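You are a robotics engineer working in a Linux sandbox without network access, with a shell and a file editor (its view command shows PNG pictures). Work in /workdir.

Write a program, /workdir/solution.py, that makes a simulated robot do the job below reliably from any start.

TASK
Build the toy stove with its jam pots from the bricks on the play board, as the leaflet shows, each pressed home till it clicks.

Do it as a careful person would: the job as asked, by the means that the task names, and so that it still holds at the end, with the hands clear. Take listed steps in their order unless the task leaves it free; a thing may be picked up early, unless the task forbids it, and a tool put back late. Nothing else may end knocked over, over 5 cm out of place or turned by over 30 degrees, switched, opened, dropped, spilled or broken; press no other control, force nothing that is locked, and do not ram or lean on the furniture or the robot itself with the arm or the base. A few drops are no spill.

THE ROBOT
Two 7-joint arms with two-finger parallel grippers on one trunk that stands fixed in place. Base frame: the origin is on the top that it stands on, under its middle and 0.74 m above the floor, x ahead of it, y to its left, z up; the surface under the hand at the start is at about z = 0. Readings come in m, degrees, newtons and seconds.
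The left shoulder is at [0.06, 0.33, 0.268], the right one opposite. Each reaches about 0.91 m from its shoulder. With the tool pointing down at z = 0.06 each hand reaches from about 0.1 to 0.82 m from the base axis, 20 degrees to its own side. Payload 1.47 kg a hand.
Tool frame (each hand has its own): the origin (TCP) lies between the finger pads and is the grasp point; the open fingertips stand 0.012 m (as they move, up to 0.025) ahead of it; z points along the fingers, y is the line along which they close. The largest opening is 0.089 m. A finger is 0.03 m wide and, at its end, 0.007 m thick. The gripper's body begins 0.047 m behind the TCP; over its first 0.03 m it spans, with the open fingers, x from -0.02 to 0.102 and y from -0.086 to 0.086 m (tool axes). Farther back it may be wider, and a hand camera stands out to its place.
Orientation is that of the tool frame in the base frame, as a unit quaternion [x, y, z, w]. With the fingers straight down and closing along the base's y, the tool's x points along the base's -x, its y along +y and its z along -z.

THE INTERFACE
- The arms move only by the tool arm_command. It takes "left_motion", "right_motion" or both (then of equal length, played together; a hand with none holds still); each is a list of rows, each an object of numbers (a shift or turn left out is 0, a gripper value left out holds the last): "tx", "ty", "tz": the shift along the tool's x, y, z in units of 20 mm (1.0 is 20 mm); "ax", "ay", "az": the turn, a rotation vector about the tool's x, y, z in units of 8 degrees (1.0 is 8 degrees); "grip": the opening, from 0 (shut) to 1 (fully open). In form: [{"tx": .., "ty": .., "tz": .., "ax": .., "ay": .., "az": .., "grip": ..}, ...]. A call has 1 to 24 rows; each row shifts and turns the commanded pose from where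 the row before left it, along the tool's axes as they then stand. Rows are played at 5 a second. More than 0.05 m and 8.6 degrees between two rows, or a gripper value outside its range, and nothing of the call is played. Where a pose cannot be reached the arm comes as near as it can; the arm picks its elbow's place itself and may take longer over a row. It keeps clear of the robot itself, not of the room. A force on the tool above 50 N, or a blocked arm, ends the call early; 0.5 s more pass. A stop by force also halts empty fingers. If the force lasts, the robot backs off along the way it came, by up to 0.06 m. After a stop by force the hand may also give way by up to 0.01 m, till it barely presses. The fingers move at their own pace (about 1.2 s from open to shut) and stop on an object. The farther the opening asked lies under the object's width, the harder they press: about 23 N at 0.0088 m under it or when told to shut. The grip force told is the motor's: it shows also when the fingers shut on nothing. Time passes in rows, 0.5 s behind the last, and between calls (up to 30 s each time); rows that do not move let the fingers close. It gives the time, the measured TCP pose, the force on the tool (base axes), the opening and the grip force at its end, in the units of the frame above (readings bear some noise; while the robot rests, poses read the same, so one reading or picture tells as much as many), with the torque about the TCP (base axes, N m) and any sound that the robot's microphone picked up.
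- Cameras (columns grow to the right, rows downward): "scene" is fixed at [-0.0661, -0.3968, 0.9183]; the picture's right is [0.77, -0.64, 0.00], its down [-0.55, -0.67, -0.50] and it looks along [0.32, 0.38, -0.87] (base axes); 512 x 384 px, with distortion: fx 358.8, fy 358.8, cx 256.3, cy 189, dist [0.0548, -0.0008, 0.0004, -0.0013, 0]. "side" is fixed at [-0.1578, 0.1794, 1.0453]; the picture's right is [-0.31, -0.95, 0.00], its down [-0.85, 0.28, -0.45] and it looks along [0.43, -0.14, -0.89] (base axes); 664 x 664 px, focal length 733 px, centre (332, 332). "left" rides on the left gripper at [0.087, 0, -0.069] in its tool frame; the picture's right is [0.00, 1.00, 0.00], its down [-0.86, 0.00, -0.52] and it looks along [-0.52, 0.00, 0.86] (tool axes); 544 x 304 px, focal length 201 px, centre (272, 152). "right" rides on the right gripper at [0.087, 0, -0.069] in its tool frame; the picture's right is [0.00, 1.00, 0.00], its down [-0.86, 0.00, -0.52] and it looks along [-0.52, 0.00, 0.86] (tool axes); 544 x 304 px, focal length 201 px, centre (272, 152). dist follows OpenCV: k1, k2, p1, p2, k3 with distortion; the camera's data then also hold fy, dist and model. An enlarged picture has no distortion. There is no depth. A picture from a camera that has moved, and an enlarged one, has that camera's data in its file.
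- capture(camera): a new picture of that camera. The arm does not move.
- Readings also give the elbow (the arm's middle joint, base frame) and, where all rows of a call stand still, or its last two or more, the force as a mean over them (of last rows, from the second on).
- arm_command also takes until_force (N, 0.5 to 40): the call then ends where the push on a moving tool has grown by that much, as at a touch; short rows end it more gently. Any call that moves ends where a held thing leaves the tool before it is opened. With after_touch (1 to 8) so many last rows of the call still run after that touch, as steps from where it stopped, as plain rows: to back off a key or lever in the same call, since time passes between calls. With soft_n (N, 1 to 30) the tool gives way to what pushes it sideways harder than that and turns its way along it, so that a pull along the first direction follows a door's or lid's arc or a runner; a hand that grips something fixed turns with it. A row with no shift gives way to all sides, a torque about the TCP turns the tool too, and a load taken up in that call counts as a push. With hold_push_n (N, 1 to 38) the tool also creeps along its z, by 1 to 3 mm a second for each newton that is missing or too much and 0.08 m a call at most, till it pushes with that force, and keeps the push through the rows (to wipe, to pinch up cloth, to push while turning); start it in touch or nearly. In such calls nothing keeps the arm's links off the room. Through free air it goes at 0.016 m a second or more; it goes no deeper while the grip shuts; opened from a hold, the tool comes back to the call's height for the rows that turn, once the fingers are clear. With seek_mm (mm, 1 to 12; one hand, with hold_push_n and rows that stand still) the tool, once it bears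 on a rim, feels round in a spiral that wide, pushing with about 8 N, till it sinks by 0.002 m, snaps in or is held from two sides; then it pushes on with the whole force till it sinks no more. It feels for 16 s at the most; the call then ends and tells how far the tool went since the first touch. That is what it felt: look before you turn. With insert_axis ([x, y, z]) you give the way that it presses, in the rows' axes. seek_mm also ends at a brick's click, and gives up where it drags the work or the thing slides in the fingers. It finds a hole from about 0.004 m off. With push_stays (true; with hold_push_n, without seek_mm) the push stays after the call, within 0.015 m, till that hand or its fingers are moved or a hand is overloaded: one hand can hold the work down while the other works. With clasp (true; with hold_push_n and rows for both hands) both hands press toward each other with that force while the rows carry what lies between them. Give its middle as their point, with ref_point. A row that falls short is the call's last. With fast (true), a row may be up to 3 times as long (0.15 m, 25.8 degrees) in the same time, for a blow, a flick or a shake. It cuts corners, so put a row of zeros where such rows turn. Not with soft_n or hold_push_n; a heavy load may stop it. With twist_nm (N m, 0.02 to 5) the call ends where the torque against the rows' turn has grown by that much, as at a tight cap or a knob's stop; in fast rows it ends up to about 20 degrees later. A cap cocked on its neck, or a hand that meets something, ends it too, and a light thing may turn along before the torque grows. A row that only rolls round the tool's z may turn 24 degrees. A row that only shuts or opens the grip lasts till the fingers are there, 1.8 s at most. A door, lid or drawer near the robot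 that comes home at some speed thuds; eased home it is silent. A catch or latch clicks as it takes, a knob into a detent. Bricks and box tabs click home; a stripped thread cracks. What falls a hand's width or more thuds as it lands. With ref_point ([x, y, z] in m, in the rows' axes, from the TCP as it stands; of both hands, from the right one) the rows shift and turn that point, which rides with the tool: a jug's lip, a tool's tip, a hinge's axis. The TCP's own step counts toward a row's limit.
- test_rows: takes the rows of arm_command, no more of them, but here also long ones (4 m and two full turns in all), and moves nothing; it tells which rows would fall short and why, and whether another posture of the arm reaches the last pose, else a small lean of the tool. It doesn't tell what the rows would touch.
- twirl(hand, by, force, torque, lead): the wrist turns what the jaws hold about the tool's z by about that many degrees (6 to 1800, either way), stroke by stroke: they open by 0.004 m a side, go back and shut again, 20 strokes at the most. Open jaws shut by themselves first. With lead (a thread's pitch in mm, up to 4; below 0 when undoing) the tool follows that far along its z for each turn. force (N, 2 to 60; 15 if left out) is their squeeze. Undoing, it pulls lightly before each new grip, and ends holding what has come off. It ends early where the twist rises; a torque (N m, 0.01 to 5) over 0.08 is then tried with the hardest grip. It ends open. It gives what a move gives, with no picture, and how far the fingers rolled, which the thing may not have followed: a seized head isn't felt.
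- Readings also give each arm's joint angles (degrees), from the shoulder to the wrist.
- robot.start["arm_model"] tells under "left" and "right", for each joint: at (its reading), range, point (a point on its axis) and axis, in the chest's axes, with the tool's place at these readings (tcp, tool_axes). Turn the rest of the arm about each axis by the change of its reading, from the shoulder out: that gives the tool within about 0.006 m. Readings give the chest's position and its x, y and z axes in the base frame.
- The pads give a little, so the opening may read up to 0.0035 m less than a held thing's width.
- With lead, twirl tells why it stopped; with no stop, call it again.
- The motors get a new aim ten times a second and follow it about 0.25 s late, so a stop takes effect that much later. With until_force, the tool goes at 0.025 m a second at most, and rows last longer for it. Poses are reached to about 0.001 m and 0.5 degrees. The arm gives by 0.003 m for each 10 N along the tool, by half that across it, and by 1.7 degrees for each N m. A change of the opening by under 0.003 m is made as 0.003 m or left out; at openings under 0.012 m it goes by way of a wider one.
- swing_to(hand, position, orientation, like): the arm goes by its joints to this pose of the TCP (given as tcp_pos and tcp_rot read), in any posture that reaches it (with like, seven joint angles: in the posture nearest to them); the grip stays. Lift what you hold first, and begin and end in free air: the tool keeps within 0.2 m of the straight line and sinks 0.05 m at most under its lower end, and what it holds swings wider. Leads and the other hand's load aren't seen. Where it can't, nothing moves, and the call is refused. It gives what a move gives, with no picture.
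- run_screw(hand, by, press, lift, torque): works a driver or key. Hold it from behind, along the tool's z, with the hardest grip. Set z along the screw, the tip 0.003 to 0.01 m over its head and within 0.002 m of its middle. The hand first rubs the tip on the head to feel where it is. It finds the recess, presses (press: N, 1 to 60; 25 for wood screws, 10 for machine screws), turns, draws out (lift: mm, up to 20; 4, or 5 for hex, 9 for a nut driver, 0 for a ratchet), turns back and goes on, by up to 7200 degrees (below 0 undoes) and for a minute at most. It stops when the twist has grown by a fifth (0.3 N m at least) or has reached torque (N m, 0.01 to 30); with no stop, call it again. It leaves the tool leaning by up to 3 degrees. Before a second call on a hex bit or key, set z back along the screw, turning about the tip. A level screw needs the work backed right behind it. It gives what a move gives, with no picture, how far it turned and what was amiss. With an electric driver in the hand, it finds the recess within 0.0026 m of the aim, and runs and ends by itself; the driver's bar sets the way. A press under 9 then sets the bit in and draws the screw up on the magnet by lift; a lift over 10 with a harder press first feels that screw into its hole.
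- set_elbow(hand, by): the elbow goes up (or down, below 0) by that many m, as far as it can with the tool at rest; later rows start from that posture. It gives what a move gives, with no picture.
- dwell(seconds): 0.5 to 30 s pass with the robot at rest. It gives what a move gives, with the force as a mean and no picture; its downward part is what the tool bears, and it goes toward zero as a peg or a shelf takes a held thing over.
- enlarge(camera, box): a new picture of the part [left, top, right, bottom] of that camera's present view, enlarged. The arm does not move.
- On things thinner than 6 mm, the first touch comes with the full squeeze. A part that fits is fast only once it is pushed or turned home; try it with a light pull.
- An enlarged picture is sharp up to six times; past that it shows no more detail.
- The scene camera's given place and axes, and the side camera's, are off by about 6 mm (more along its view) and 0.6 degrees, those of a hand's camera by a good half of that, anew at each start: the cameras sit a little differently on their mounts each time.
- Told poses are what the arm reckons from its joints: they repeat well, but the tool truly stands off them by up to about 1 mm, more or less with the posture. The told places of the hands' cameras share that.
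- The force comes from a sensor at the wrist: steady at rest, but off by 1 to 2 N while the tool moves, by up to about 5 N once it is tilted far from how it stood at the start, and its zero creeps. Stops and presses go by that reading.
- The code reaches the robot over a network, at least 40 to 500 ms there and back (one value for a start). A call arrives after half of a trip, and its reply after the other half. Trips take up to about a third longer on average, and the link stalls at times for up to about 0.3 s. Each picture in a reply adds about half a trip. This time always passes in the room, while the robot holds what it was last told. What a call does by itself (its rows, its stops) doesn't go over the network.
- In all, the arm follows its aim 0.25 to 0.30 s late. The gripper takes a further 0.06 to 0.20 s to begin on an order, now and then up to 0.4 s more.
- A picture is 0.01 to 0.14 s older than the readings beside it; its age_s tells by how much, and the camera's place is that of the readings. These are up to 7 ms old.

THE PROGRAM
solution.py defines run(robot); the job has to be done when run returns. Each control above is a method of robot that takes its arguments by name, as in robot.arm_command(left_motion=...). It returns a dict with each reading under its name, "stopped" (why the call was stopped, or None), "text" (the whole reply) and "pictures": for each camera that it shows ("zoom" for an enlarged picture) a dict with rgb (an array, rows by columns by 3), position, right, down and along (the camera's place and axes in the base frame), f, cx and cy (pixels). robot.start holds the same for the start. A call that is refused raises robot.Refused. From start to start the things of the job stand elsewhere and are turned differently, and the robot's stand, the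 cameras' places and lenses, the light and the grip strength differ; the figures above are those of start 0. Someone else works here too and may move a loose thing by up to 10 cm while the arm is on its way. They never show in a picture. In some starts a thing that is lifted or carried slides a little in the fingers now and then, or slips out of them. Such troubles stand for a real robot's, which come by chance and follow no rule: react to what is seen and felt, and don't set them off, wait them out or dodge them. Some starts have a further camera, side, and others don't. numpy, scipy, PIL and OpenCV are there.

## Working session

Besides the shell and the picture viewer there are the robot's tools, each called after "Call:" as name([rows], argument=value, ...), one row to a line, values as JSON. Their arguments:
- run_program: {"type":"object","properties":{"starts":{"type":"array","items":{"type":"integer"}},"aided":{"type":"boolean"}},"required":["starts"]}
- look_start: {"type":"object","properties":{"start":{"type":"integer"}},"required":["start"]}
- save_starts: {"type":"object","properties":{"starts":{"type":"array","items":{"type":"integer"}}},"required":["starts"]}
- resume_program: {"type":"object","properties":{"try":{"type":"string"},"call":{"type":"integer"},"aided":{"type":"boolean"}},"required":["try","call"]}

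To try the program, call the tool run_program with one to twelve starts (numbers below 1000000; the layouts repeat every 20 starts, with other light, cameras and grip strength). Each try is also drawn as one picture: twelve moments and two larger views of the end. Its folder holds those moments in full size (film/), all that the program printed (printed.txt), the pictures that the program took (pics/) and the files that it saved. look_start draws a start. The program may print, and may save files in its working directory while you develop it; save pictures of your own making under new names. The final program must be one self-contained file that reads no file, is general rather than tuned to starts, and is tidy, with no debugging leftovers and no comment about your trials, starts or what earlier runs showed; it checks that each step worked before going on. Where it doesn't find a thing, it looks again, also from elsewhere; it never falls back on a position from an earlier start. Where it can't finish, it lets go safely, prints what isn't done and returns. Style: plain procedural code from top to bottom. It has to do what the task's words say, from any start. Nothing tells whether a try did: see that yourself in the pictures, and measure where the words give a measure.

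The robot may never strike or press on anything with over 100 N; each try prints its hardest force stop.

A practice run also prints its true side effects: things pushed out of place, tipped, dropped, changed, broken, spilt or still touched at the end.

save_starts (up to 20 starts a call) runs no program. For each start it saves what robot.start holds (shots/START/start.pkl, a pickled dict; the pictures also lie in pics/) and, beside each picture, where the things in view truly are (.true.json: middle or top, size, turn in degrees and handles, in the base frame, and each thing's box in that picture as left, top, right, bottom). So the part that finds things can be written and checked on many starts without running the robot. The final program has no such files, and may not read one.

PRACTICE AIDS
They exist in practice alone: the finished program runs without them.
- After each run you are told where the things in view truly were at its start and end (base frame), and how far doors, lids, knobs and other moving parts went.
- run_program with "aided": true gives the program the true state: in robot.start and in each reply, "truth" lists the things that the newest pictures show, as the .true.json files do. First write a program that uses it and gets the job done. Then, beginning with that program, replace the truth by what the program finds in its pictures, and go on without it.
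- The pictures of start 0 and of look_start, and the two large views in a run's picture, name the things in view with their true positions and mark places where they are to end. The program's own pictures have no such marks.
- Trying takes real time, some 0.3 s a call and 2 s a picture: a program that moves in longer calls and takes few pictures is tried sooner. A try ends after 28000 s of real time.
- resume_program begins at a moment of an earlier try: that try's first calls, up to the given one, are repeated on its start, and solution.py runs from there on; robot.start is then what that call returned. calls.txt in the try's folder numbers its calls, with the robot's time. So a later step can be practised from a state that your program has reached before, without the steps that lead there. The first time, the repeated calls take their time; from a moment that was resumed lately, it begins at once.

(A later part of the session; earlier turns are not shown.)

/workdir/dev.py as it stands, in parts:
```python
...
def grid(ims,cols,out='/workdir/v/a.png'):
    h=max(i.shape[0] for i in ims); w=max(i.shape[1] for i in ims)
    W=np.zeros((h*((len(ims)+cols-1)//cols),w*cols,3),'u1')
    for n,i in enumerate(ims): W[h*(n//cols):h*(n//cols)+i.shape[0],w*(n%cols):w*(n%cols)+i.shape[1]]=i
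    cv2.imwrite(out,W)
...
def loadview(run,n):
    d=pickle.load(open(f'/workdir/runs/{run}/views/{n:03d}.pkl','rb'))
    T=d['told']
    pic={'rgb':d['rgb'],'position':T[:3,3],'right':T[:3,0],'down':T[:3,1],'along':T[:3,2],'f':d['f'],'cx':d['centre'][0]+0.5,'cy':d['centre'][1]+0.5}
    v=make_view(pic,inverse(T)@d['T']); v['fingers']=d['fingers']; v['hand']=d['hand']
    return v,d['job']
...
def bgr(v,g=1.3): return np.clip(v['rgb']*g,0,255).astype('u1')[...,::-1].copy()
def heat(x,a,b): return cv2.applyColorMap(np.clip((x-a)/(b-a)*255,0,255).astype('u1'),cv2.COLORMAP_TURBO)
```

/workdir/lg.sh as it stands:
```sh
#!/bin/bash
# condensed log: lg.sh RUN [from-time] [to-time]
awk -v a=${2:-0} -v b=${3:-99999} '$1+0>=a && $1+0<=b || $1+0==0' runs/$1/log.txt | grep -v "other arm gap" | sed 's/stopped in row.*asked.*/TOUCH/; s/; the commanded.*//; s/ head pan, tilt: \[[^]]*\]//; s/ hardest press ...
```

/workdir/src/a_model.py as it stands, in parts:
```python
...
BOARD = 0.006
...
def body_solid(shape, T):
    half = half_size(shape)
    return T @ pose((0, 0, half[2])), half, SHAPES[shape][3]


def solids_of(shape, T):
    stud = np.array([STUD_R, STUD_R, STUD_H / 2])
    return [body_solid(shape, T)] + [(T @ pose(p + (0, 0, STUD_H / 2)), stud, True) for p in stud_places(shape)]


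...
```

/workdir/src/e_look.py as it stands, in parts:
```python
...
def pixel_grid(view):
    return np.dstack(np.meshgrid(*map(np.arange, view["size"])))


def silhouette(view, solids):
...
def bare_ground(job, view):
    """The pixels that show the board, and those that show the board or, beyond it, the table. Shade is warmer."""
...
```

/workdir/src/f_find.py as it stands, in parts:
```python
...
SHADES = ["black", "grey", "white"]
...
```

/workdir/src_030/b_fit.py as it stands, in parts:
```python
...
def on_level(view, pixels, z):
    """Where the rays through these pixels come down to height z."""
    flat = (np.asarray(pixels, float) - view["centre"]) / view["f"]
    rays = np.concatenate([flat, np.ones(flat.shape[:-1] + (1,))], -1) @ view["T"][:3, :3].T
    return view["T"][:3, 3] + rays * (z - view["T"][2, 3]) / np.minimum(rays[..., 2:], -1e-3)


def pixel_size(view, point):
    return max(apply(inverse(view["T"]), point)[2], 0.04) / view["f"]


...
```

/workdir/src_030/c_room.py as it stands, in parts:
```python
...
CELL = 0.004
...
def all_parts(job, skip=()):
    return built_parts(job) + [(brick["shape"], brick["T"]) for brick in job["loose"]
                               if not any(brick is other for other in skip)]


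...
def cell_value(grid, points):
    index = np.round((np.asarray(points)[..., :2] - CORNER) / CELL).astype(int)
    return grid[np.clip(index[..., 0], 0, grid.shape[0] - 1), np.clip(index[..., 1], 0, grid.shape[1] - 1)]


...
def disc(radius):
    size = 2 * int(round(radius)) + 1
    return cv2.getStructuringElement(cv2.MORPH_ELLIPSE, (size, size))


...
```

```bash
cd /workdir; cat src/h_hand.py
```

```text
# ---------------------------------------------------------------- taking bricks and pressing them home

ON_TOP = 0.0036
HOVER = 0.008


def holding(job, hand, hold):
    return -0.006 < width_of(job, hand) - hold["width"] < 0.003


def feel_to(job, hand, poses):
    """Move gently; false if the tool meets something on the way."""
    return move(job, hand, poses, 0.0045, until_force=6)


def back_out(job, hand, distance=0.05):
    move(job, hand, [tool_pose(job, hand) @ pose((0, 0, -distance))])


def pick_up(job, plan):
    """Go over a brick, look at it once more, take it and lift it."""
    hand, brick, hold = plan["hand"], plan["brick"], plan["hold"]
    take_turn(job, hand)
    hover = plan["tool"] @ pose((0, 0, -APPROACH))
    if not travel(job, hand, hover, hold["width"] + 2 * MARGIN, beyond=[plan["tool"]]):
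        job["tried"].append((hand, plan["tool"]))
        return False
    seen = look_again(job, hand, brick)
    if seen is None or kind_of(seen) != kind_of(brick):
        job["tried"].append((hand, plan["tool"]))
        return False
    change = inverse(brick["T"]) @ seen["T"]
    log(job, "  again", fmt(change))  #D
    if brick["shape"] == "small round brick":
        change = change @ spin("z", -heading(change[:3, 0]))
    if norm(change[:3, 3]) > 0.004 or norm(turn_of(change)) > np.radians(8):
        return False
    T = brick["T"] @ change
    tool = T @ inverse(hold["H"])
    move(job, hand, [tool @ pose((0, 0, -0.04))])
    feel_to(job, hand, [tool])
    if norm(tool_pose(job, hand)[:3, 3] - tool[:3, 3]) < 0.002:
        hold["H"] = inverse(tool_pose(job, hand)) @ T
        set_width(job, hand, 0)
        if holding(job, hand, hold):
            job["held"][hand] = dict(hold, colour=seen["colour"], light=seen["light"])
            if not over_plate(job, T[:2, 3]) or comes_away(job, hand):
                forget(job, seen)
                move(job, hand, [raised(tool_pose(job, hand), tool[2, 3] + 0.03)])
                return True
            del job["held"][hand]
        set_width(job, hand, min(max(width_of(job, hand), hold["width"]) + 2 * MARGIN, OPENING))
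    move(job, hand, [tool @ pose((0, 0, -APPROACH))])
    still = look_again(job, hand, seen)
    if still and norm(still["T"][:3, 3] - T[:3, 3]) < 0.003:
        job["tried"].append((hand, tool))
    return False


def measure_hold(job, hand, view=None):
    """Find how the brick sits between the fingers, where it may have slid or turned."""
    hold, tool = job["held"][hand], tool_pose(job, hand)
    shape, parts = hold["shape"], alone(hold["shape"])
    view = view or look(job, hand, middle_of(shape, tool @ hold["H"]), 0.03 + 2 * half_size(shape).max())
    pads = pose((0, 0, tip_reach(hold["width"]) - 0.005))

    def fit(guesses, reach):
        T = search(view, parts, [tool @ H for H in guesses], reach, view["fingers"])[0][1]
        return refine([view], parts, T, view["fingers"], (T, (0.002, 0.002, 0.002, 0.05, 0.05, 0.1)))

    T, quality = fit([hold["H"]], 0.002)
    if quality < 0.6 or norm((inverse(tool) @ T)[:3, 3] - hold["H"][:3, 3]) > 0.0015:
        yaws = (-12, 0, 12) if shape.startswith("round") else (0,)
        slid = [pose((0, 0, down)) @ pads @ spin("y", pitch) @ inverse(pads) @ hold["H"] @ spin("z", yaw)
                for down in (-0.004, 0, 0.004, 0.008) for pitch in range(-30, 31, 6) for yaw in yaws]
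        T, quality = max((T, quality), fit(slid, 0.012), key=lambda result: result[1])
    log(job, "  hold", fmt(inverse(hold["H"]) @ inverse(tool) @ T), "q %.2f" % quality, "H", fmt(inverse(tool) @ T))  #D
    if quality > 0.45:
        hold["H"] = inverse(tool) @ T
    return quality > 0.45


def seating_pose(seat, hold, placing):
    """The tool's pose, turned about as planned, that has the held brick on its seat."""
    turn = heading((placing @ hold["H"])[:3, 0])
    if symmetry(hold["shape"]) >= 90:
        turn -= wrap(turn, symmetry(hold["shape"]))
    return seat @ spin("z", turn) @ inverse(hold["H"])


def away_from_neighbours(job, step):
    """The direction, in the seat's axes, that leads off the bricks which stand close beside it."""
    points, half = seat_obstacles(job, step), half_size(step[1])[:2]
    points = points[(points[:, 2] > STUD_H + 0.001) & (np.abs(points[:, :2]) < half + 0.002).all(1), :2]
    way = -(np.sign(points) * (np.abs(points) > half)).sum(0)
    way = np.sign(way) * (np.abs(way) > 0.5 * np.abs(way).max())
    return np.array([*way, 0])


def outward(job, hand, distance):
    """A level shift away from the hand's shoulder: the way in which the arm bends when it pushes down."""
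    offset = wrist_offset(job, hand, tool_pose(job, hand))
    return pose((*(offset * distance / norm(offset)), 0))


def bear_down(job, hand, force, **options):
    command(job, hand, [{}] * 5, hold_push_n=force, insert_axis=[float(v) for v in -tool_pose(job, hand)[2, :3]], **options)


def push_down(job, hand, home, forces, studs=0):
    """Go down till the tool touches, then push with one force after another till a brick has clicked, giving way
    sideways, and ease off again. home is the tool's height with the brick home. A held brick that stays on top of
    its studs, of which there are so many, feels round for them."""
    def height():
        return tool_pose(job, hand)[2, 3] - home

    clicks, load = job["clicks"], 0
    touched = not move(job, hand, [above(tool_pose(job, hand), -height() - 0.0025)], 0.0013, until_force=4)
    for force in forces:
        if touched and (job["clicks"] <= clicks or load < 16) and height() > -0.0025:
            load = force
            bear_down(job, hand, load, soft_n=1.5)
            if studs and job["clicks"] <= clicks and (0.002 if load > 2.8 * studs else 0.0033) < height() < 0.006:
                studs = 0
                bear_down(job, hand, load, seek_mm=3)
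            if height() > ON_TOP:
                break
    while load > 9:
        load = max(load - 9, 9)
        bear_down(job, hand, load, soft_n=1.5)
    if load:
        move(job, hand, [above(outward(job, hand, 0.0022) @ tool_pose(job, hand), 0.0026)])


def comes_away(job, hand):
    """Lift the held brick off the model. If the model isn't seen to stay behind, go back down."""
    tool = tool_pose(job, hand)
    move(job, hand, [above(tool, 0.012)])
    view = look(job, hand, job["plate"][:3, 3] + (0, 0, 0.02), 0.16)
    plate = fit_plate(job, view, job["plate"], 0.008, heights=(0, 0.006, 0.012), blockers=held_solids(job, hand))
    if plate is not None and plate[2, 3] < BOARD + 0.0025:
        return True
    feel_to(job, hand, [tool])
    return False


def still_suits(job, step, hold, placing):
    """Whether a brick can be pressed home as it now sits between the fingers."""
    tool, boxes = seating_pose(np.eye(4), hold, placing), boxes_round(hold)
    clear = gap_to_points(tool, boxes, seat_obstacles(job, step)) > 0.0008 and lowest_of(tool, boxes) > -0.002
    return clear and tool[2, 2] < -0.9


def reach_seat(job, hand, step, placing):
    """Carry the brick to a place over its seat, from where the model is seen as it stands now."""
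    hold = job["held"][hand]
    height = max(model_top(job) + 0.02 - BOARD - seat_of(step)[2, 3], 0.035)
    for _ in range(3):
        goal = seating_pose(job["plate"] @ seat_of(step), hold, placing)
        if strain(job, hand, goal) == np.inf or not travel(job, hand, above(goal, height), load=hold, beyond=[goal]):
            job["tried"].append((hand, goal))
            return False
        if not (holding(job, hand, hold) and measure_hold(job, hand) and find_plate(job, hand)):
            return False
        goal = seating_pose(job["plate"] @ seat_of(step), hold, placing)
        if norm((above(goal, height) - tool_pose(job, hand))[:3, 3]) < 0.02:
            return still_suits(job, step, hold, placing)
    return False


def aim_at_seat(job, hand, step, placing, trusting):
    """Lower the held brick to just over its studs and see both in one view: gives the seat's pose, or None.
    If trusting, the last sight of the model will do where this view shows too little of it."""
    hold, seat = job["held"][hand], seat_of(step)
    goal = seating_pose(job["plate"] @ seat @ pose(0.002 * away_from_neighbours(job, step) + (0, 0, HOVER)), hold, placing)
    move(job, hand, [above(goal, max(tool_pose(job, hand)[2, 3] - goal[2, 3] - 0.004, 0))])
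    if not feel_to(job, hand, [goal]) or not holding(job, hand, hold):
        return None
    view = look(job, hand, (job["plate"] @ seat)[:3, 3], 0.11)
    measure_hold(job, hand, view)
    plate = fit_plate(job, view, job["plate"], 0.005, blockers=held_solids(job, hand))
    if plate is None:
        return job["plate"] @ seat if trusting else None
    return plate @ seat


def has_clicked(job):
    """Whether the brick that is now being built in has clicked, and nothing has come loose."""
    return job["clicks"] >= len(job["model"])


def on_its_studs(job, hand, step):
    """Whether the held brick has gone onto its studs, where they are now."""
    view = look(job, hand, (job["plate"] @ seat_of(step))[:3, 3], 0.11)
    measure_hold(job, hand, view)
    plate = fit_plate(job, view, job["plate"], 0.006, blockers=held_solids(job, hand))
    if plate is not None:
        job["plate"] = level_pose(plate, BOARD)
    off = inverse(job["plate"] @ seat_of(step)) @ tool_pose(job, hand) @ job["held"][hand]["H"]
    log(job, "  sits", fmt(off))  #D
    return off[2, 3] < ON_TOP and norm(off[:2, 3]) < 0.004 and tilt_of(off) < 8


def press_on(job, hand, step, placing, seat):
    """Press the held brick onto its studs. True once it is on them, whether or not it has clicked."""
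    hold = job["held"][hand]
    goal = outward(job, hand, -0.00025) @ seating_pose(seat, hold, placing)
    log(job, "  hover", fmt(inverse(seat) @ tool_pose(job, hand) @ hold["H"]))  #D
    if norm((goal - tool_pose(job, hand))[:2, 3]) > 0.005 or tool_pose(job, hand)[2, 3] < goal[2, 3] + 0.004:
        return False
    over, away = above(goal, 0.0054), seat[:3, :3] @ away_from_neighbours(job, step)
    move(job, hand, [over])
    for _ in range(2):
        if norm((goal - tool_pose(job, hand))[:2, 3]) > 0.00055:
            move(job, hand, [pose(0.0016 * away) @ over if away.any() else above(over, 0.0016)])
            move(job, hand, [over])
    log(job, "  before", fmt(inverse(goal @ hold["H"]) @ tool_pose(job, hand) @ hold["H"]))  #D
    push_down(job, hand, goal[2, 3], (13, 18, 22, 26), len(stud_places(step[1])))
    log(job, "  after", has_clicked(job), fmt(inverse(goal @ hold["H"]) @ tool_pose(job, hand) @ hold["H"]))  #D
    return has_clicked(job) or (holding(job, hand, hold) and (on_its_studs(job, hand, step) or not comes_away(job, hand)))


def let_go(job, hand):
    hold = job["held"].pop(hand)
    set_width(job, hand, hold["width"] + 2 * MARGIN)
    return hold


def viewpoints(job, hand, shape, T):
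    """Poses over a brick at the model from which the hand's camera sees it, the best first."""
    place, options = pushed_out(job, hand, np.array([*T[:2, 3], model_top(job) + 0.06])), []
    for yaw in range(0, 360, 30):
        tool = downward(place, yaw)
        options.append((effort(job, hand, tool) + 10 * share_hidden(job, shape, T, (tool @ job["mount"][hand])[:3, 3]), tool))
    return [tool for _, tool in by_cost(options)]


def stands_proud(job, hand, step):
    """By how much a step's brick stands above its seat; None if it isn't there."""
    shape, seat = step[1], seat_of(step)
    view = look(job, hand, middle_of(shape, job["plate"] @ seat), 0.12)
    plate = fit_plate(job, view, job["plate"], 0.006, blockers=solids_of(shape, job["plate"] @ seat))
    if plate is None:
        return None
    job["plate"] = level_pose(plate, BOARD)
    blockers = view["fingers"] + [body_solid(part, plate @ P) for part, P in job["model"]]
    T = search(view, alone(shape), [above(plate @ seat, lift) for lift in (0, 0.002)], 0.001, blockers)[0][1]
    T, quality = refine([view], alone(shape), T, blockers, (plate @ seat, (0.00005, 0.00005, 0.004, 0.03, 0.03, 0.01)))
    log(job, "  proud", fmt(inverse(plate @ seat) @ T), "q %.2f" % quality)  #D
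    foot = half_size(shape) * [(1, 1, 0), (1, -1, 0), (-1, 1, 0), (-1, -1, 0)]
    if quality < 0.5 or share_hidden(job, shape, job["plate"] @ seat, view["T"][:3, 3]) > 0.5:
        return None
    return apply(inverse(plate @ seat) @ T, foot)[:, 2].max()


def pressing_pose(job, hand, step):
    """Where the shut fingertips bear on the middle of a step's brick, as nearly as its neighbours let them."""
    seat, obstacles, options = job["plate"] @ seat_of(step), seat_obstacles(job, step), []
    top = SHAPES[step[1]][2] + STUD_H
    obstacles = obstacles[(np.abs(obstacles) > (*half_size(step[1])[:2] + PLAY, top + PLAY)).any(1)]
    for yaw, offset in product(range(0, 360, 15), (0, -0.004, 0.004, -0.008, 0.008)):
        tool = downward((0, 0, top + tip_reach(0)), yaw) @ pose((offset, 0, 0))
        turn = norm(turn_of(inverse(tool_pose(job, hand)) @ seat @ tool))
        options.append((effort(job, hand, seat @ tool) + turn + 200 * abs(offset), {"tool": tool}))
    best = cheapest(options, lambda option: shortfall(
        gap_to_points(above(option["tool"], -0.001), gripper_boxes(0, 0), obstacles), 0.001, 0.004))
    return best and seat @ best["tool"]


def press_with_tips(job, hand, step):
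    """Press a brick that sits on its studs with the shut fingertips."""
    tool = pressing_pose(job, hand, step)
    if tool is not None and travel(job, hand, above(tool, 0.03), 0.04):
        set_width(job, hand, 0)
        if feel_to(job, hand, [above(tool, 0.006)]):
            push_down(job, hand, tool[2, 3], (16, 22, 27, 32, 38))
        move(job, hand, [above(tool, 0.04)])
        set_width(job, hand, 0.05)


def inspect(job, hand, step):
    """By how much a step's brick stands above its seat, seen from here or from a better place; None if it isn't there."""
    proud = stands_proud(job, hand, step)
    for tool in viewpoints(job, hand, step[1], job["plate"] @ seat_of(step))[:3]:
        if proud is None and travel(job, hand, tool, 0.07) and find_plate(job, hand):
            proud = stands_proud(job, hand, step)
    return proud


def press_home(job, hand, step):
    """See that the brick on a step's seat is home, and press it till it is. If it isn't, it counts as loose."""
    proud = inspect(job, hand, step)
    for _ in range(3):
        if proud is not None and (proud > 0.0012 or not has_clicked(job)):
            press_with_tips(job, hand, step)
            proud = inspect(job, hand, step)
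    if has_clicked(job) if proud is None else proud < 0.0012:
        return True
    look_again(job, hand, {"colour": step[0], "shape": step[1], "T": above(job["plate"] @ seat_of(step), proud or STUD_H)})
    return False


def make_fast(job):
    """If a brick of the model was heard to come loose, press on one after another till it clicks again."""
    built, hand = STEPS[:len(job["model"]) - 1], job["busy"]
    for step in reversed(built):
        if job["clicks"] < len(built) and pressing_pose(job, hand, step) is not None and find_plate(job, hand):
            log(job, "MAKE FAST", step)  #D
            press_with_tips(job, hand, step)
    job["clicks"] = len(built)


def fit_on(job, hand, step, placing):
    """Build the held brick in."""
    for attempt in range(4):
        if not reach_seat(job, hand, step, placing):
            break
        seat = aim_at_seat(job, hand, step, placing, attempt > 0)
        if seat is not None and press_on(job, hand, step, placing, seat):
            let_go(job, hand)
            move(job, hand, [above(tool_pose(job, hand), 0.05)])
            return press_home(job, hand, step)
    return False


def set_down(job, hand, tool):
    """Go toward this pose till the held brick touches, let go of it and see how it lies."""
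    feel_to(job, hand, [tool])
    T = tool_pose(job, hand) @ job["held"][hand]["H"]
    hold = let_go(job, hand)
    back_out(job, hand, 0.06)
    look_again(job, hand, dict(hold, T=T))


def put_down(job, hand, step, holds):
    """Set the held brick down on a free spot: on one that suits the step, or else where the hand parks."""
    hold = job["held"][hand]
    move(job, hand, [raised(tool_pose(job, hand), 0.13)])
    for _ in range(6):
        if not holding(job, hand, hold):
            return
        measure_hold(job, hand)
        plan = resting_plan(job, hand, hold, step, holds if step[:2] == kind_of(hold) else ())
        if plan is None:
            break
        job["tried"].append((hand, plan["tool"]))
        if travel(job, hand, above(plan["tool"], 0.025), load=hold, beyond=[plan["tool"]]) and holding(job, hand, hold):
            job["tried"].pop()
            before = hold["H"]
            measure_hold(job, hand)
            return set_down(job, hand, plan["tool"] @ before @ inverse(hold["H"]))
        if tool_pose(job, hand)[2, 3] < 0.12:
            back_out(job, hand, 0.04)
    travel(job, hand, job["parking"][hand], load=hold)
    set_down(job, hand, above(tool_pose(job, hand), -tool_pose(job, hand)[2, 3]))


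def shove(job, brick):
    """Shove a brick that can't be taken, if that can be done. Either way it is then looked for anew."""
    plan = shove_plan(job, brick)
    log(job, "SHOVE", kind_of(brick), plan and (plan["hand"], np.round(plan["ahead"], 3), fmt(plan["way"][1]), plan["cost"]))  #D
    if plan is not None:
        hand, way = plan["hand"], plan["way"]
        take_turn(job, hand)
        if travel(job, hand, way[0], 0.03, beyond=way[1:]):
            set_width(job, hand, 0)
            feel_to(job, hand, way[1:])
            move(job, hand, [above(tool_pose(job, hand), 0.06)])
            set_width(job, hand, OPENING)
    job["last seen"] = brick["T"][:3, 3]
    forget(job, brick)
```

```bash
cd /workdir; sed -n 283,320p src/f_find.py; ./lg.sh 033_start42 975 | head -90
```

```text
    known = cv2.dilate(np.uint8((drawn > 0) & (share > 0.42)), disc(0.002 / size))
    loose = [solid for brick in job["loose"] for solid in solids_of(brick["shape"], brick["T"])]
    known |= cv2.dilate(silhouette(view, loose + view["fingers"]), disc(0.003 / size))
    return dict(view, field=view["field"] * (known == 0)[..., None], clearness=view["clearness"] * (known == 0))


def look_over_model(job, hand):
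    """Look for a lost brick on the model and close round it."""
    view = look(job, hand, np.array([*job["plate"][:2, 3], model_top(job) / 2]), 0.19)
    plate, _ = refine([view], job["model"], search(view, job["model"], [job["plate"]], 0.004, view["fingers"])[0][1],
                      view["fingers"], (job["plate"], (0.005, 0.005, 0.002, 0.02, 0.02, 0.05)))
    edges, size = strange_edges(job, view, plate), pixel_size(view, plate[:3, 3])
    near = cv2.dilate(silhouette(view, model_solids(job)), disc(0.015 / size))
    strangeness = ndimage.gaussian_filter(edges["clearness"] ** 3, 0.008 / size) * near
    points = np.vstack([apply(T, surface_points(shape)) for shape, T in built_parts(job)])
    for _ in range(2):
        pixel = np.array(np.unravel_index(strangeness.argmax(), strangeness.shape)[::-1])
        ray = [on_level(view, pixel, z) for z in np.arange(model_top(job) + 0.01, BOARD + 0.006, -0.003)]
        spot = next((point for point in ray if norm(points - point).min() < 0.008), ray[-1])
        fits = [tumbled(job, view, edges, shape, spot, 0.025) for shape in lost_shapes(job)[:2]]
        log(job, "  on model", np.round(spot * 1000), "s %.3f" % strangeness.max(), *["| %s m%.2f q%.2f h%.2f o%.2f %s" % (f["shape"], f["merit"], f["quality"], f["holes"], f["odd"], fmt(f["T"])) for f in fits])  #D
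        for fit in fits:
            if convincing(fit):
                remember(job, fit)
                return
        strangeness[norm(pixel_grid(view) - pixel) < 0.025 / size] = 0


def glance(job, hand):
    """Take a whole view, bring the map and the list of bricks up to date, and look closely at what is new."""
    wide = look(job, hand)
    bare, seen, free = map_view(job, wide)
    eye = wide["T"][:3, 3]
    for brick in job["loose"]:
        if norm(brick["T"][:2, 3] - eye[:2]) < eye[2] and in_picture(wide, project(wide, brick["T"][:3, 3]), 25) \
                and outline_misfit(wide, bare, brick["shape"], brick["T"], wide["fingers"])[0] > 0.4:
            log(job, "  gone?", kind_of(brick))  #D
            look_again(job, hand, brick)
 975.3 > r 5 {'hold_push_n': 17} [267.7 86.3 74.8] yaw -88.3 lean 0.7 F [1.2, 1.0, 16.9] w 47.6 27
 977.3 > r 5 {'hold_push_n': 9} [267.7 86.3 74.8] yaw -88.3 lean 0.5 F [1.6, 1.3, 8.9] w 47.6 27
 978.8 > r 2 [267.7 86.3 74.8] yaw -88.4 lean 0.4 F [-0.6, -1.5, 8.2] w 47.6 27
 978.8 after True [ 0.3 -0.5 -0.9] [-0.1 -0.5 -0.1]
 980.8 > r 1 [267.6 86.2 74.8] yaw -88.4 lean 0.4 F [0.2, -0.1, -0.8] w 56.0 0
 982.5 > r 3 [266.8 84.9 120.3] yaw -88.3 lean 0.4 F [0.2, -0.4, -0.5] w 56.0 0
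 982.5 picture 114 right zoom 2.1
 982.5 plate [276. 62.4 6.3] [ 0. 0. -88.9] q 0.82 outline 0.000
 982.5 proud [-0. 0. -0.3] [ 0. -0.2 0.2] q 0.77
 982.5 STEP 8 ('grey', '3x3 plate', 4, 1, 0.0384, 0)
 987.2 > r 7 [200.1 -62.6 249.9] yaw -135.0 lean 0.1 F [0.2, 0.0, -1.0] w 88.8 0
 987.2 elbow [-0.006 -0.434 0.539] off 0.010 room 0.351
 987.2 picture 115 right zoom 1.0
 991.5 > r 9 [ 302. -263.9 250.1] yaw -168.9 lean 0.3 F [0.4, -0.3, -0.9] w 88.8 0
 991.5 elbow [-0.082 -0.447 0.502] off 0.076 room 0.338
 993.0 lifted [-0.096 -0.416 0.507] off 0.042 [ 26. -47. -8. 151. -6. 76. 11.]
 995.4 > l 4 [400. 297.5 250. ] yaw 180.0 lean 0.3 F [-0.5, -0.5, 1.5] w 88.4 0
 995.4 elbow [-0.021 0.322 0.554] off 0.016 room 0.303
 995.4 picture 116 left zoom 1.0
1000.5 > l 13 [400.1 418. 250.4] yaw -90.2 lean 0.4 F [-0.3, -0.4, 1.2] w 88.4 0
1000.5 elbow [-0.004 0.292 0.556] off 0.021 room 0.333
1000.5 picture 117 left zoom 1.0
1005.0 > l 10 [300. 397.3 249.9] yaw -164.3 lean 0.0 F [-0.2, -0.5, 1.5] w 88.4 0
1005.0 elbow [-0.118 0.31 0.506] off 0.029 room 0.315
1010.0 > r 17 [ 400.9 -181.8 250.3] yaw -45.0 lean 0.1 F [0.1, -0.2, -0.9] w 88.8 0
1010.0 elbow [ 0.047 -0.413 0.554] off 0.072 room 0.372
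1011.5 lifted [ 0.033 -0.389 0.559] off 0.044 [ 48. -22. -22. 133. -8. 67. -104.]
1011.5 picture 118 right zoom 1.0
1011.5 picture 119 right zoom 4.0
1011.5 identify [ 489. -177. 14.] | 3x3 plate m0.24 q0.90 h0.65 o0.03 t0 | 3x3 plate m0.24 q0.90 h0.65 o0.03 t0 | 3x3 plate m0.24 q0.90 h0.65 o0.03 t0
1037.8 > r 19 [199.6 -62.5 250.2] yaw -179.7 lean 0.5 F [0.3, -0.3, -0.6] w 88.8 0
1037.8 elbow [-0.078 -0.387 0.526] off 0.098 room 0.398
1039.4 lifted [-0.061 -0.4 0.531] off 0.076 [ 37. -37. 21. 144. 13. 72. 50.]
1039.4 picture 120 right zoom 1.0
1043.8 > r 9 [ 300.7 -264.5 249.6] yaw -169.0 lean 0.4 F [0.1, 0.0, -0.7] w 88.8 0
1043.8 elbow [-0.096 -0.42 0.505] off 0.047 room 0.365
1045.2 lifted [-0.096 -0.42 0.505] off 0.047 [ 27. -47. -9. 151. -7. 76. 12.]
1048.9 > l 11 [199.9 538.4 249.3] yaw -90.0 lean 0.1 F [-0.5, 0.0, 1.0] w 88.4 0
1048.9 elbow [-0.085 0.22 0.504] off 0.059 room 0.405
1050.2 lifted [-0.085 0.22 0.504] off 0.059 [-41. -48. -12. 151. -9. 76. 43.]
1050.2 picture 121 left zoom 1.0
1057.6 > l 24 [236.9 159.6 250.6] yaw 94.1 lean 0.2 F [-0.7, -0.2, 1.2] w 88.4 0
1060.3 > l 8 [200.4 56.9 251. ] yaw 45.0 lean 0.3 F [-0.2, -0.3, 1.5] w 88.4 0
1060.3 elbow [-0.014 0.423 0.541] off 0.023 room 0.202
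1060.3 picture 122 left zoom 1.0
1060.3 picture 123 left zoom 3.8
1060.3 identify [-36. 334. 14.] | round plate m-0.01 q0.27 h0.10 o0.32 t7 | round plate m-0.13 q0.23 h0.15 o0.36 t0 | 3x3 plate m-0.39 q0.22 h0.43 o0.40 t11
1060.3 picture 124 left zoom 2.6
1060.3 on model [247. -6. 17.] s 0.187 | 3x3 plate m-0.31 q0.34 h0.00 o0.78 [245.8 1.8 26.9] [ 91.2 -47.4 -2.3]
1060.3 on model [238. 25. 47.] s 0.163 | 3x3 plate m-0.28 q0.41 h0.00 o0.83 [250.9 1.4 22.5] [ -85.5 -72.7 -180. ]
1097.3 > l 23 [299.7 398.6 249.6] yaw -164.3 lean 0.5 F [-0.5, -0.1, 1.2] w 88.4 0
1097.3 elbow [-0.118 0.309 0.506] off 0.030 room 0.316
1102.0 > r 16 [ 400.9 -181.9 249.7] yaw 90.0 lean 0.2 F [0.2, -0.2, -0.6] w 88.8 0
1102.0 elbow [ 0.004 -0.324 0.56 ] off 0.028 room 0.461
1102.0 picture 125 right zoom 1.0
1102.0 gone? ('black', 'round plate')
1102.0 picture 126 right zoom 5.9
1102.0 found black round plate [ 215.5 -213.2 6. ] [ 0. 0. 30.5] raw z 5.7 m 0.60 [-0.07 -0.06 -0.03 -2.98]
1110.2 > r 24 [207.1 48.1 250. ] yaw -97.1 lean 0.3 F [0.3, -0.5, -0.5] w 88.8 0
1111.7 > r 2 [199.3 58.1 250. ] yaw -90.0 lean 0.2 F [0.0, -0.7, -0.5] w 88.8 0
1111.7 elbow [ 0.038 -0.331 0.565] off 0.020 room 0.454
1111.7 picture 127 right zoom 1.0
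1111.7 picture 128 right zoom 2.4
1111.7 on model [225. 62. 17.] s 0.174 | 3x3 plate m-0.79 q0.40 h1.00 o0.38 [200.9 81.4 26. ] [-94.6 -84.4 94.5]
1111.7 on model [304. 131. 17.] s 0.118 | 3x3 plate m-0.57 q0.62 h1.00 o0.36 [284.7 137.6 26.2] [ 78.7 -71. 11.4]
1139.1 > r 24 [200.4 -62.4 249.2] yaw 89.7 lean 0.1 F [-0.1, 0.1, -0.7] w 88.8 0
1140.3 > r 1 [200.4 -62.1 249.4] yaw 89.8 lean 0.1 F [-0.1, 0.0, -0.6] w 88.8 0
1140.3 elbow [-0.101 -0.364 0.516] off 0.130 room 0.421
1141.9 lifted [-0.059 -0.4 0.532] off 0.074 [ 38. -37. 20. 144. 12. 72. 140.]
1141.9 picture 129 right zoom 1.0
1141.9 picture 130 right zoom 2.9
1141.9 on model [273. 7. 35.] s 0.165 | 3x3 plate m-0.04 q0.30 h0.00 o0.69 [264. -10.2 28.2] [129.2 -52.7 -30.2]
1141.9 on model [251. 7. 32.] s 0.136 | 3x3 plate m-0.59 q0.64 h0.00 o0.57 [274.9 -16. 55.4] [-164. -63.7 -109.8]
1166.0 > r 13 [ 200.2 -182.4 249.8] yaw -179.9 lean 0.1 F [0.1, -0.4, -0.6] w 88.8 0
1166.0 elbow [-0.053 -0.525 0.463] off 0.053 room 0.260
1167.3 lifted [-0.053 -0.525 0.463] off 0.053 [ 58. -59. -8. 156. -7. 83. 55.]
1167.3 picture 131 right zoom 1.0
1167.3 picture 132 right zoom 3.5
1167.3 identify [ 222. -443. 14.] | round plate m-0.04 q0.23 h0.04 o0.06 t90 | 3x3 plate m-0.14 q0.18 h0.06 o0.17 t90 | 1x6 brick m-0.35 q0.30 h0.27 o0.49 t17
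1183.1 > r 21 [ 199.6 -182.2 249.9] yaw -45.3 lean 0.1 F [0.2, -0.1, -0.5] w 88.8 0
1183.1 elbow [ 0.102 -0.587 0.413] off 0.223 room 0.198
1185.3 lifted [-0.088 -0.495 0.467] off 0.006 [ 48. -58. -1. 156. -1. 82. -87.]
1185.3 picture 133 right zoom 1.0
1185.3 picture 134 right zoom 3.2
1185.3 identify [ -40. -329. 14.] | round plate m-0.10 q0.21 h0.09 o0.39 t18 | round plate m-0.12 q0.28 h0.02 o0.70 t91 | round plate m-0.19 q0.23 h0.18 o0.42 t0
1200.7 > r 24 [400.2 -62.3 249.6] yaw 134.8 lean 0.5 F [0.6, -0.1, -0.6] w 88.8 0
1202.0 > r 1 [399.7 -62.1 249.2] yaw 135.1 lean 0.2 F [0.1, 0.0, -0.7] w 88.8 0
1202.0 elbow [ 0.054 -0.301 0.564] off 0.026 room 0.484
1202.0 picture 135 right zoom 1.0
1205.9 > r 7 [ 299.8 -182.2 250.3] yaw 135.1 lean 0.1 F [0.1, -0.1, -0.6] w 88.8 0
```

```bash
cd /workdir; cat show.py; cat dev.py; grep -n "3x3 plate m" runs/033_start42/log.txt | grep "q0.[789]" | cut -c1-150 | head -20; python3 show.py 033_start42:118,119
```

```text
from dev import *
ims=[]
for a in sys.argv[1:]:
    run,ns=a.split(':')
    for n in ns.split(','):
        v,j=loadview(run,int(n)); im=bgr(v); cv2.putText(im,n,(4,16),0,0.6,(0,255,255),2); ims.append(im)
grid(ims,2 if len(ims)<7 else 3)
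import json,glob,numpy as np,cv2,time,sys,re
for _f in sorted(glob.glob('/workdir/src/*.py')): exec(compile(open(_f).read(),_f,'exec'))
def loadpic(f):
    p=json.load(open(f[:-4]+'.json')); p={k:(np.array(v) if isinstance(v,list) else v) for k,v in p.items()}
    p['rgb']=cv2.imread(f)[...,::-1].copy(); return p
def draw(view,parts,T,blockers=(),k=2,img=None,col=(0,255,255)):
    if img is None: img=cv2.resize(np.clip(view['rgb']*1.4,0,255).astype('u1')[...,::-1],None,fx=k,fy=k,interpolation=cv2.INTER_CUBIC)
    rows=visible_edges(parts,T,view['T'][:3,3],blockers,max(0.0008,2*pixel_size(view,T[:3,3])))
    px,_=project_edges(view,rows,T)
    for p in ((px+0.5)*k-0.5): cv2.circle(img,(int(round(p[0])),int(round(p[1]))),0 if k<2 else 1,col,-1)
    return img
def grid(ims,cols,out='/workdir/v/a.png'):
    h=max(i.shape[0] for i in ims); w=max(i.shape[1] for i in ims)
    W=np.zeros((h*((len(ims)+cols-1)//cols),w*cols,3),'u1')
    for n,i in enumerate(ims): W[h*(n//cols):h*(n//cols)+i.shape[0],w*(n%cols):w*(n%cols)+i.shape[1]]=i
    cv2.imwrite(out,W)
def fmt(T):
    return '%s rv %s'%(np.round(T[:3,3]*1000,2),np.round(Rotation.from_matrix(T[:3,:3]).as_euler('xyz',degrees=True),2))
np.set_printoptions(suppress=True,linewidth=200)
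import pickle
def loadview(run,n):
    d=pickle.load(open(f'/workdir/runs/{run}/views/{n:03d}.pkl','rb'))
    T=d['told']
    pic={'rgb':d['rgb'],'position':T[:3,3],'right':T[:3,0],'down':T[:3,1],'along':T[:3,2],'f':d['f'],'cx':d['centre'][0]+0.5,'cy':d['centre'][1]+0.5}
    v=make_view(pic,inverse(T)@d['T']); v['fingers']=d['fingers']; v['hand']=d['hand']
    return v,d['job']
def log(job,*a):
    if VERBOSE: print(*a)
VERBOSE=True
def bgr(v,g=1.3): return np.clip(v['rgb']*g,0,255).astype('u1')[...,::-1].copy()
def heat(x,a,b): return cv2.applyColorMap(np.clip((x-a)/(b-a)*255,0,255).astype('u1'),cv2.COLORMAP_TURBO)
57:  63.5   identify [516. 227.  14.] | 2x3 brick m0.81 q0.84 h0.00 o0.08 t8 | 3x3 plate m0.25 q0.40 h0.00 o0.35 t4 | round plate m0.04 q0.44 h0.00 o0
60:  63.5   identify [279. 322.  14.] | 2x3 brick m0.86 q0.89 h0.00 o0.08 t0 | round plate m0.20 q0.62 h0.00 o0.10 t3 | 3x3 plate m0.12 q0.55 h0.29 o0
63:  63.5   identify [422.  34.  14.] | 2x3 brick m0.84 q0.86 h0.00 o0.05 t0 | round plate m0.34 q0.59 h0.00 o0.03 t5 | 3x3 plate m0.17 q0.51 h0.28 o0
79:  96.9   identify [372. 495.  14.] | 2x3 brick m0.78 q0.81 h0.00 o0.07 t0 | 3x3 plate m0.38 q0.44 h0.02 o0.11 t4 | round plate m0.32 q0.63 h0.00 o0
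82:  96.9   identify [188. 425.  14.] | round brick m0.78 q0.82 h0.00 o0.11 t0 | 2x3 brick m0.01 q0.39 h0.30 o0.21 t0 | 3x3 plate m-0.20 q0.29 h0.42 o
85:  96.9   identify [377. 419.  14.] | round brick m0.68 q0.74 h0.00 o0.14 t0 | 3x3 plate m-0.27 q0.27 h0.46 o0.18 t0 | round plate m-0.47 q0.67 h0.0
135: 164.9   identify [127. -26.  14.] | round brick m0.78 q0.82 h0.00 o0.09 t0 | 3x3 plate m-0.19 q0.32 h0.44 o0.17 t0 | round plate m-0.37 q0.75 h0.
141: 164.9   identify [ 215. -211.   14.] | round plate m0.74 q0.78 h0.02 o0.05 t0 | 2x3 brick m-0.21 q0.34 h0.42 o0.31 t0 | 3x3 plate m-0.40 q0.30 h0
185: 256.1   on model [223.  69.  15.] s 0.137 | 3x3 plate m-0.73 q0.74 h1.00 o0.19 [205.   52.7  15. ] [ 167.9  -74.2 -168.5]
211: 339.9   identify [ 119. -116.   14.] | 3x3 plate m0.76 q0.78 h0.00 o0.06 t0 | 2x3 brick m0.19 q0.51 h0.00 o0.15 t5 | round plate m0.18 q0.56 h0.0
254: 421.1   on model [246. -13.  15.] s 0.108 | 3x3 plate m-0.49 q0.75 h0.99 o0.61 [269.6  -9.9  25.5] [-152.2  -66.2 -118.5]
299: 535.9   identify [ 501. -154.   14.] | 3x3 plate m0.38 q0.84 h0.43 o0.05 t0 | 3x3 plate m0.38 q0.84 h0.43 o0.05 t0 | round plate m-0.02 q0.66 h0.
640:1011.5   identify [ 489. -177.   14.] | 3x3 plate m0.24 q0.90 h0.65 o0.03 t0 | 3x3 plate m0.24 q0.90 h0.65 o0.03 t0 | 3x3 plate m0.24 q0.90 h0.65 
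721:1248.7   on model [257.   8.  35.] s 0.144 | 3x3 plate m-1.91 q0.71 h0.00 o0.64 [266.9  30.7   9.7] [-173.4  -64.2  -95.8]
```

View /workdir/v/a.png

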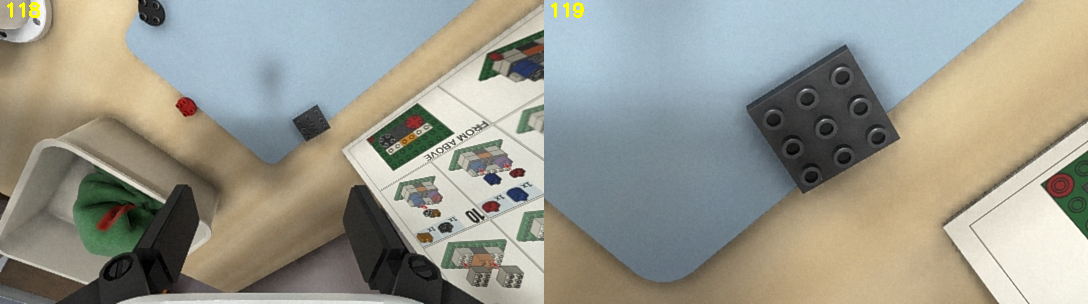

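```bash
cd /workdir; cat > t1.py <<'E'
from dev import *
run=sys.argv[1]
J=pickle.load(open(f'runs/{run}/job.pkl','rb'))
ims=[]
for n in sys.argv[2].split(','):
    v,j=loadview(run,int(n)); j=dict(J,**j)
    board,table=j['tones'][v['hand']]
    w,g,l=(v['tone']-board).transpose(2,0,1); w=w/(table[0]-board[0])
    ob,bare=bare_ground(j,v)
    im=bgr(v); m=im.copy(); m[~bare]=(0,0,255)
    ims+=[im,m,heat(w,-0.3,1.3),heat(l,-1.6,0.4)]
    print(board,table)
grid(ims,4 if len(ims)>8 else 2)
E
python3 t1.py 033_start42 118,119; diff src_030/e_look.py src/e_look.py
```

```text
[-0.19342995  0.02396441  4.8040533 ] [0.34491062 0.06358337 4.9392576 ]
[-0.19342995  0.02396441  4.8040533 ] [0.34491062 0.06358337 4.9392576 ]
50c50
<     """The pixels that show the board, and those that show the board or, beyond it, the table."""
---
>     """The pixels that show the board, and those that show the board or, beyond it, the table. Shade is warmer."""
55c55,56
<     on_board, on_table = plain & (np.abs(warmth) < 0.2), plain & (warmth > 0.72) & (warmth < 1.4)
---
>     on_board = plain & (warmth > -0.2) & (warmth < 0.2 + 0.28 * np.clip(-light, 0, 0.6))
>     on_table = plain & (warmth > 0.72) & (warmth < 1.4)
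```

View /workdir/v/a.png

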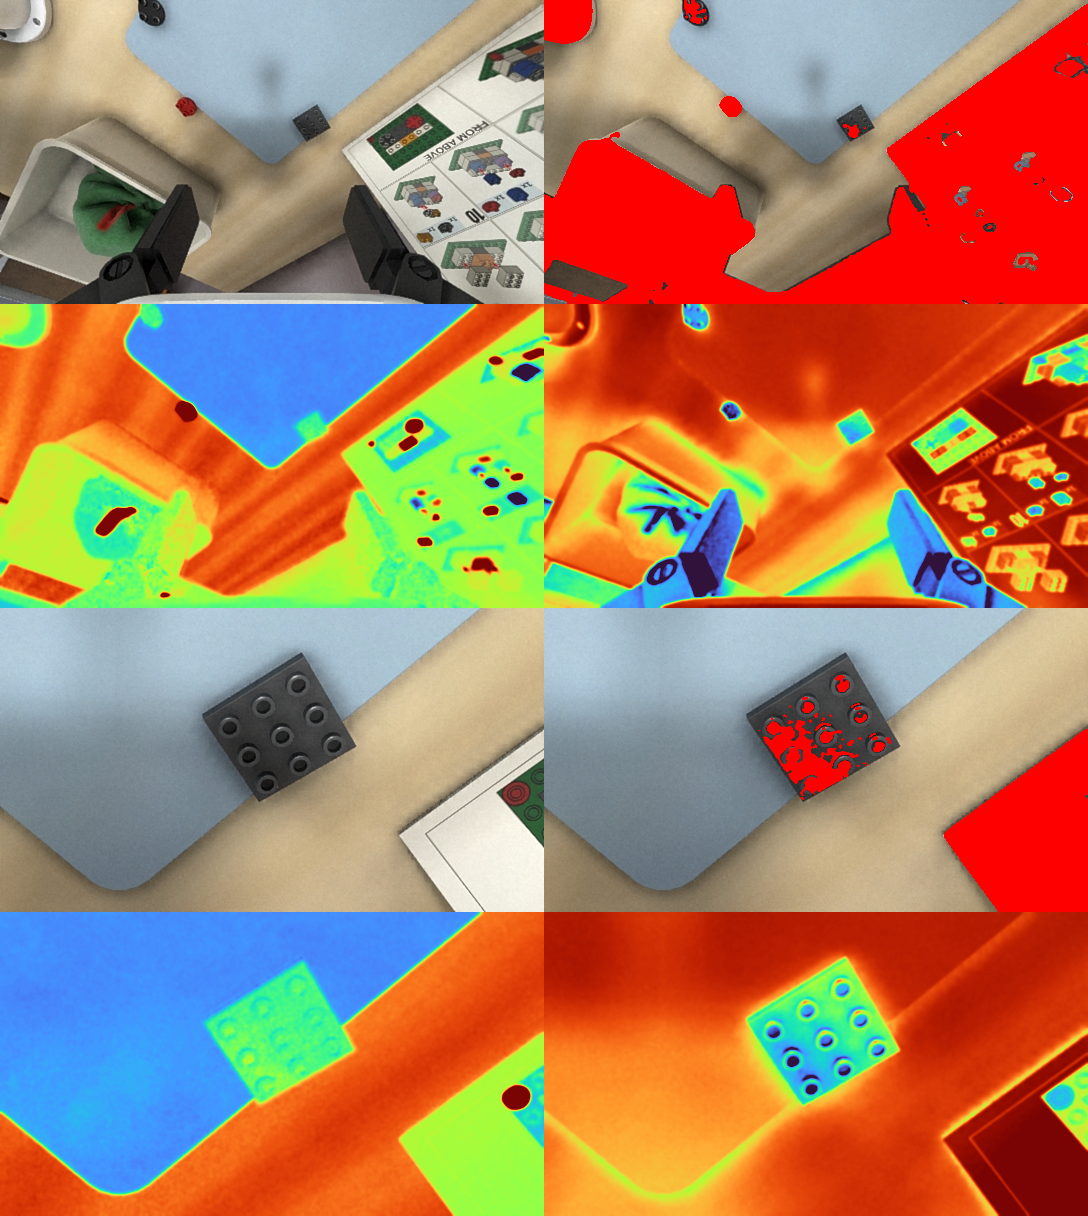

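```bash
cd /workdir; cat > t2.py <<'E'
from dev import *
import os
out=[]
runs=[r for r in sorted(os.listdir('runs')) if r[:3] in('030','031','033') and os.path.exists(f'runs/{r}/job.pkl')]
for run in runs:
    J=pickle.load(open(f'runs/{run}/job.pkl','rb'))
    n=len(glob.glob(f'runs/{run}/views/*.pkl'))
    inner=cv2.erode(J['floor'],disc(0.015/CELL))
    for k in range(8,min(n,130),2):
        v,j=loadview(run,k); j=dict(J,**j)
        if v['hand'] not in j['tones']: continue
        board,table=j['tones'][v['hand']]
        w,g,l=(v['tone']-board).transpose(2,0,1); w=w/(table[0]-board[0])
        P=on_level(v,pixel_grid(v),BOARD)
        size=pixel_size(v,P[150,270])
        allp=all_parts(j)+[(b['shape'],b['T']) for b in J['loose']]
        cover=cv2.dilate(silhouette(v,[s for p in allp for s in solids_of(*p)]),disc(max(0.004/size,3)))|cv2.dilate(silhouette(v,v['fingers']),disc(12))
        b=(cell_value(inner,P)>0)&(cover==0)
        b[250:]=False
        edge=cv2.dilate(v['clearness'],disc(3))
        feats=np.dstack([w,l,edge])
        if b.sum()>500: out.append(('board',run,k,v['f']/201,np.float16(feats[b][::max(b.sum()//3000,1)])))
        for br in j['loose']:
            if br['colour'] in SHADES:
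                m=(cv2.erode(silhouette(v,[body_solid(br['shape'],br['T'])]),disc(max(0.002/size,1)))>0)&(silhouette(v,v['fingers'])==0)
                m[250:]=False
                if m.sum()>150 and np.median(w[m])>0.15: out.append((br['colour'],run,k,v['f']/201,np.float16(feats[m][::max(m.sum()//1000,1)])))
pickle.dump(out,open('/tmp/t2.pkl','wb'))
print(len(out),runs)
E
time python3 t2.py
```

```text
1795 ['030_start27', '030_start29', '030_start30', '030_start33', '030_start34', '030_start37', '031_start26', '031_start28', '031_start32', '031_start33', '031_start35', '031_start36', '031_start40', '031_start51', '033_start33', '033_start35', '033_start41', '033_start42', '033_start43', '033_start44']
real	1m14.105s
user	1m10.584s
sys	0m2.734s
```

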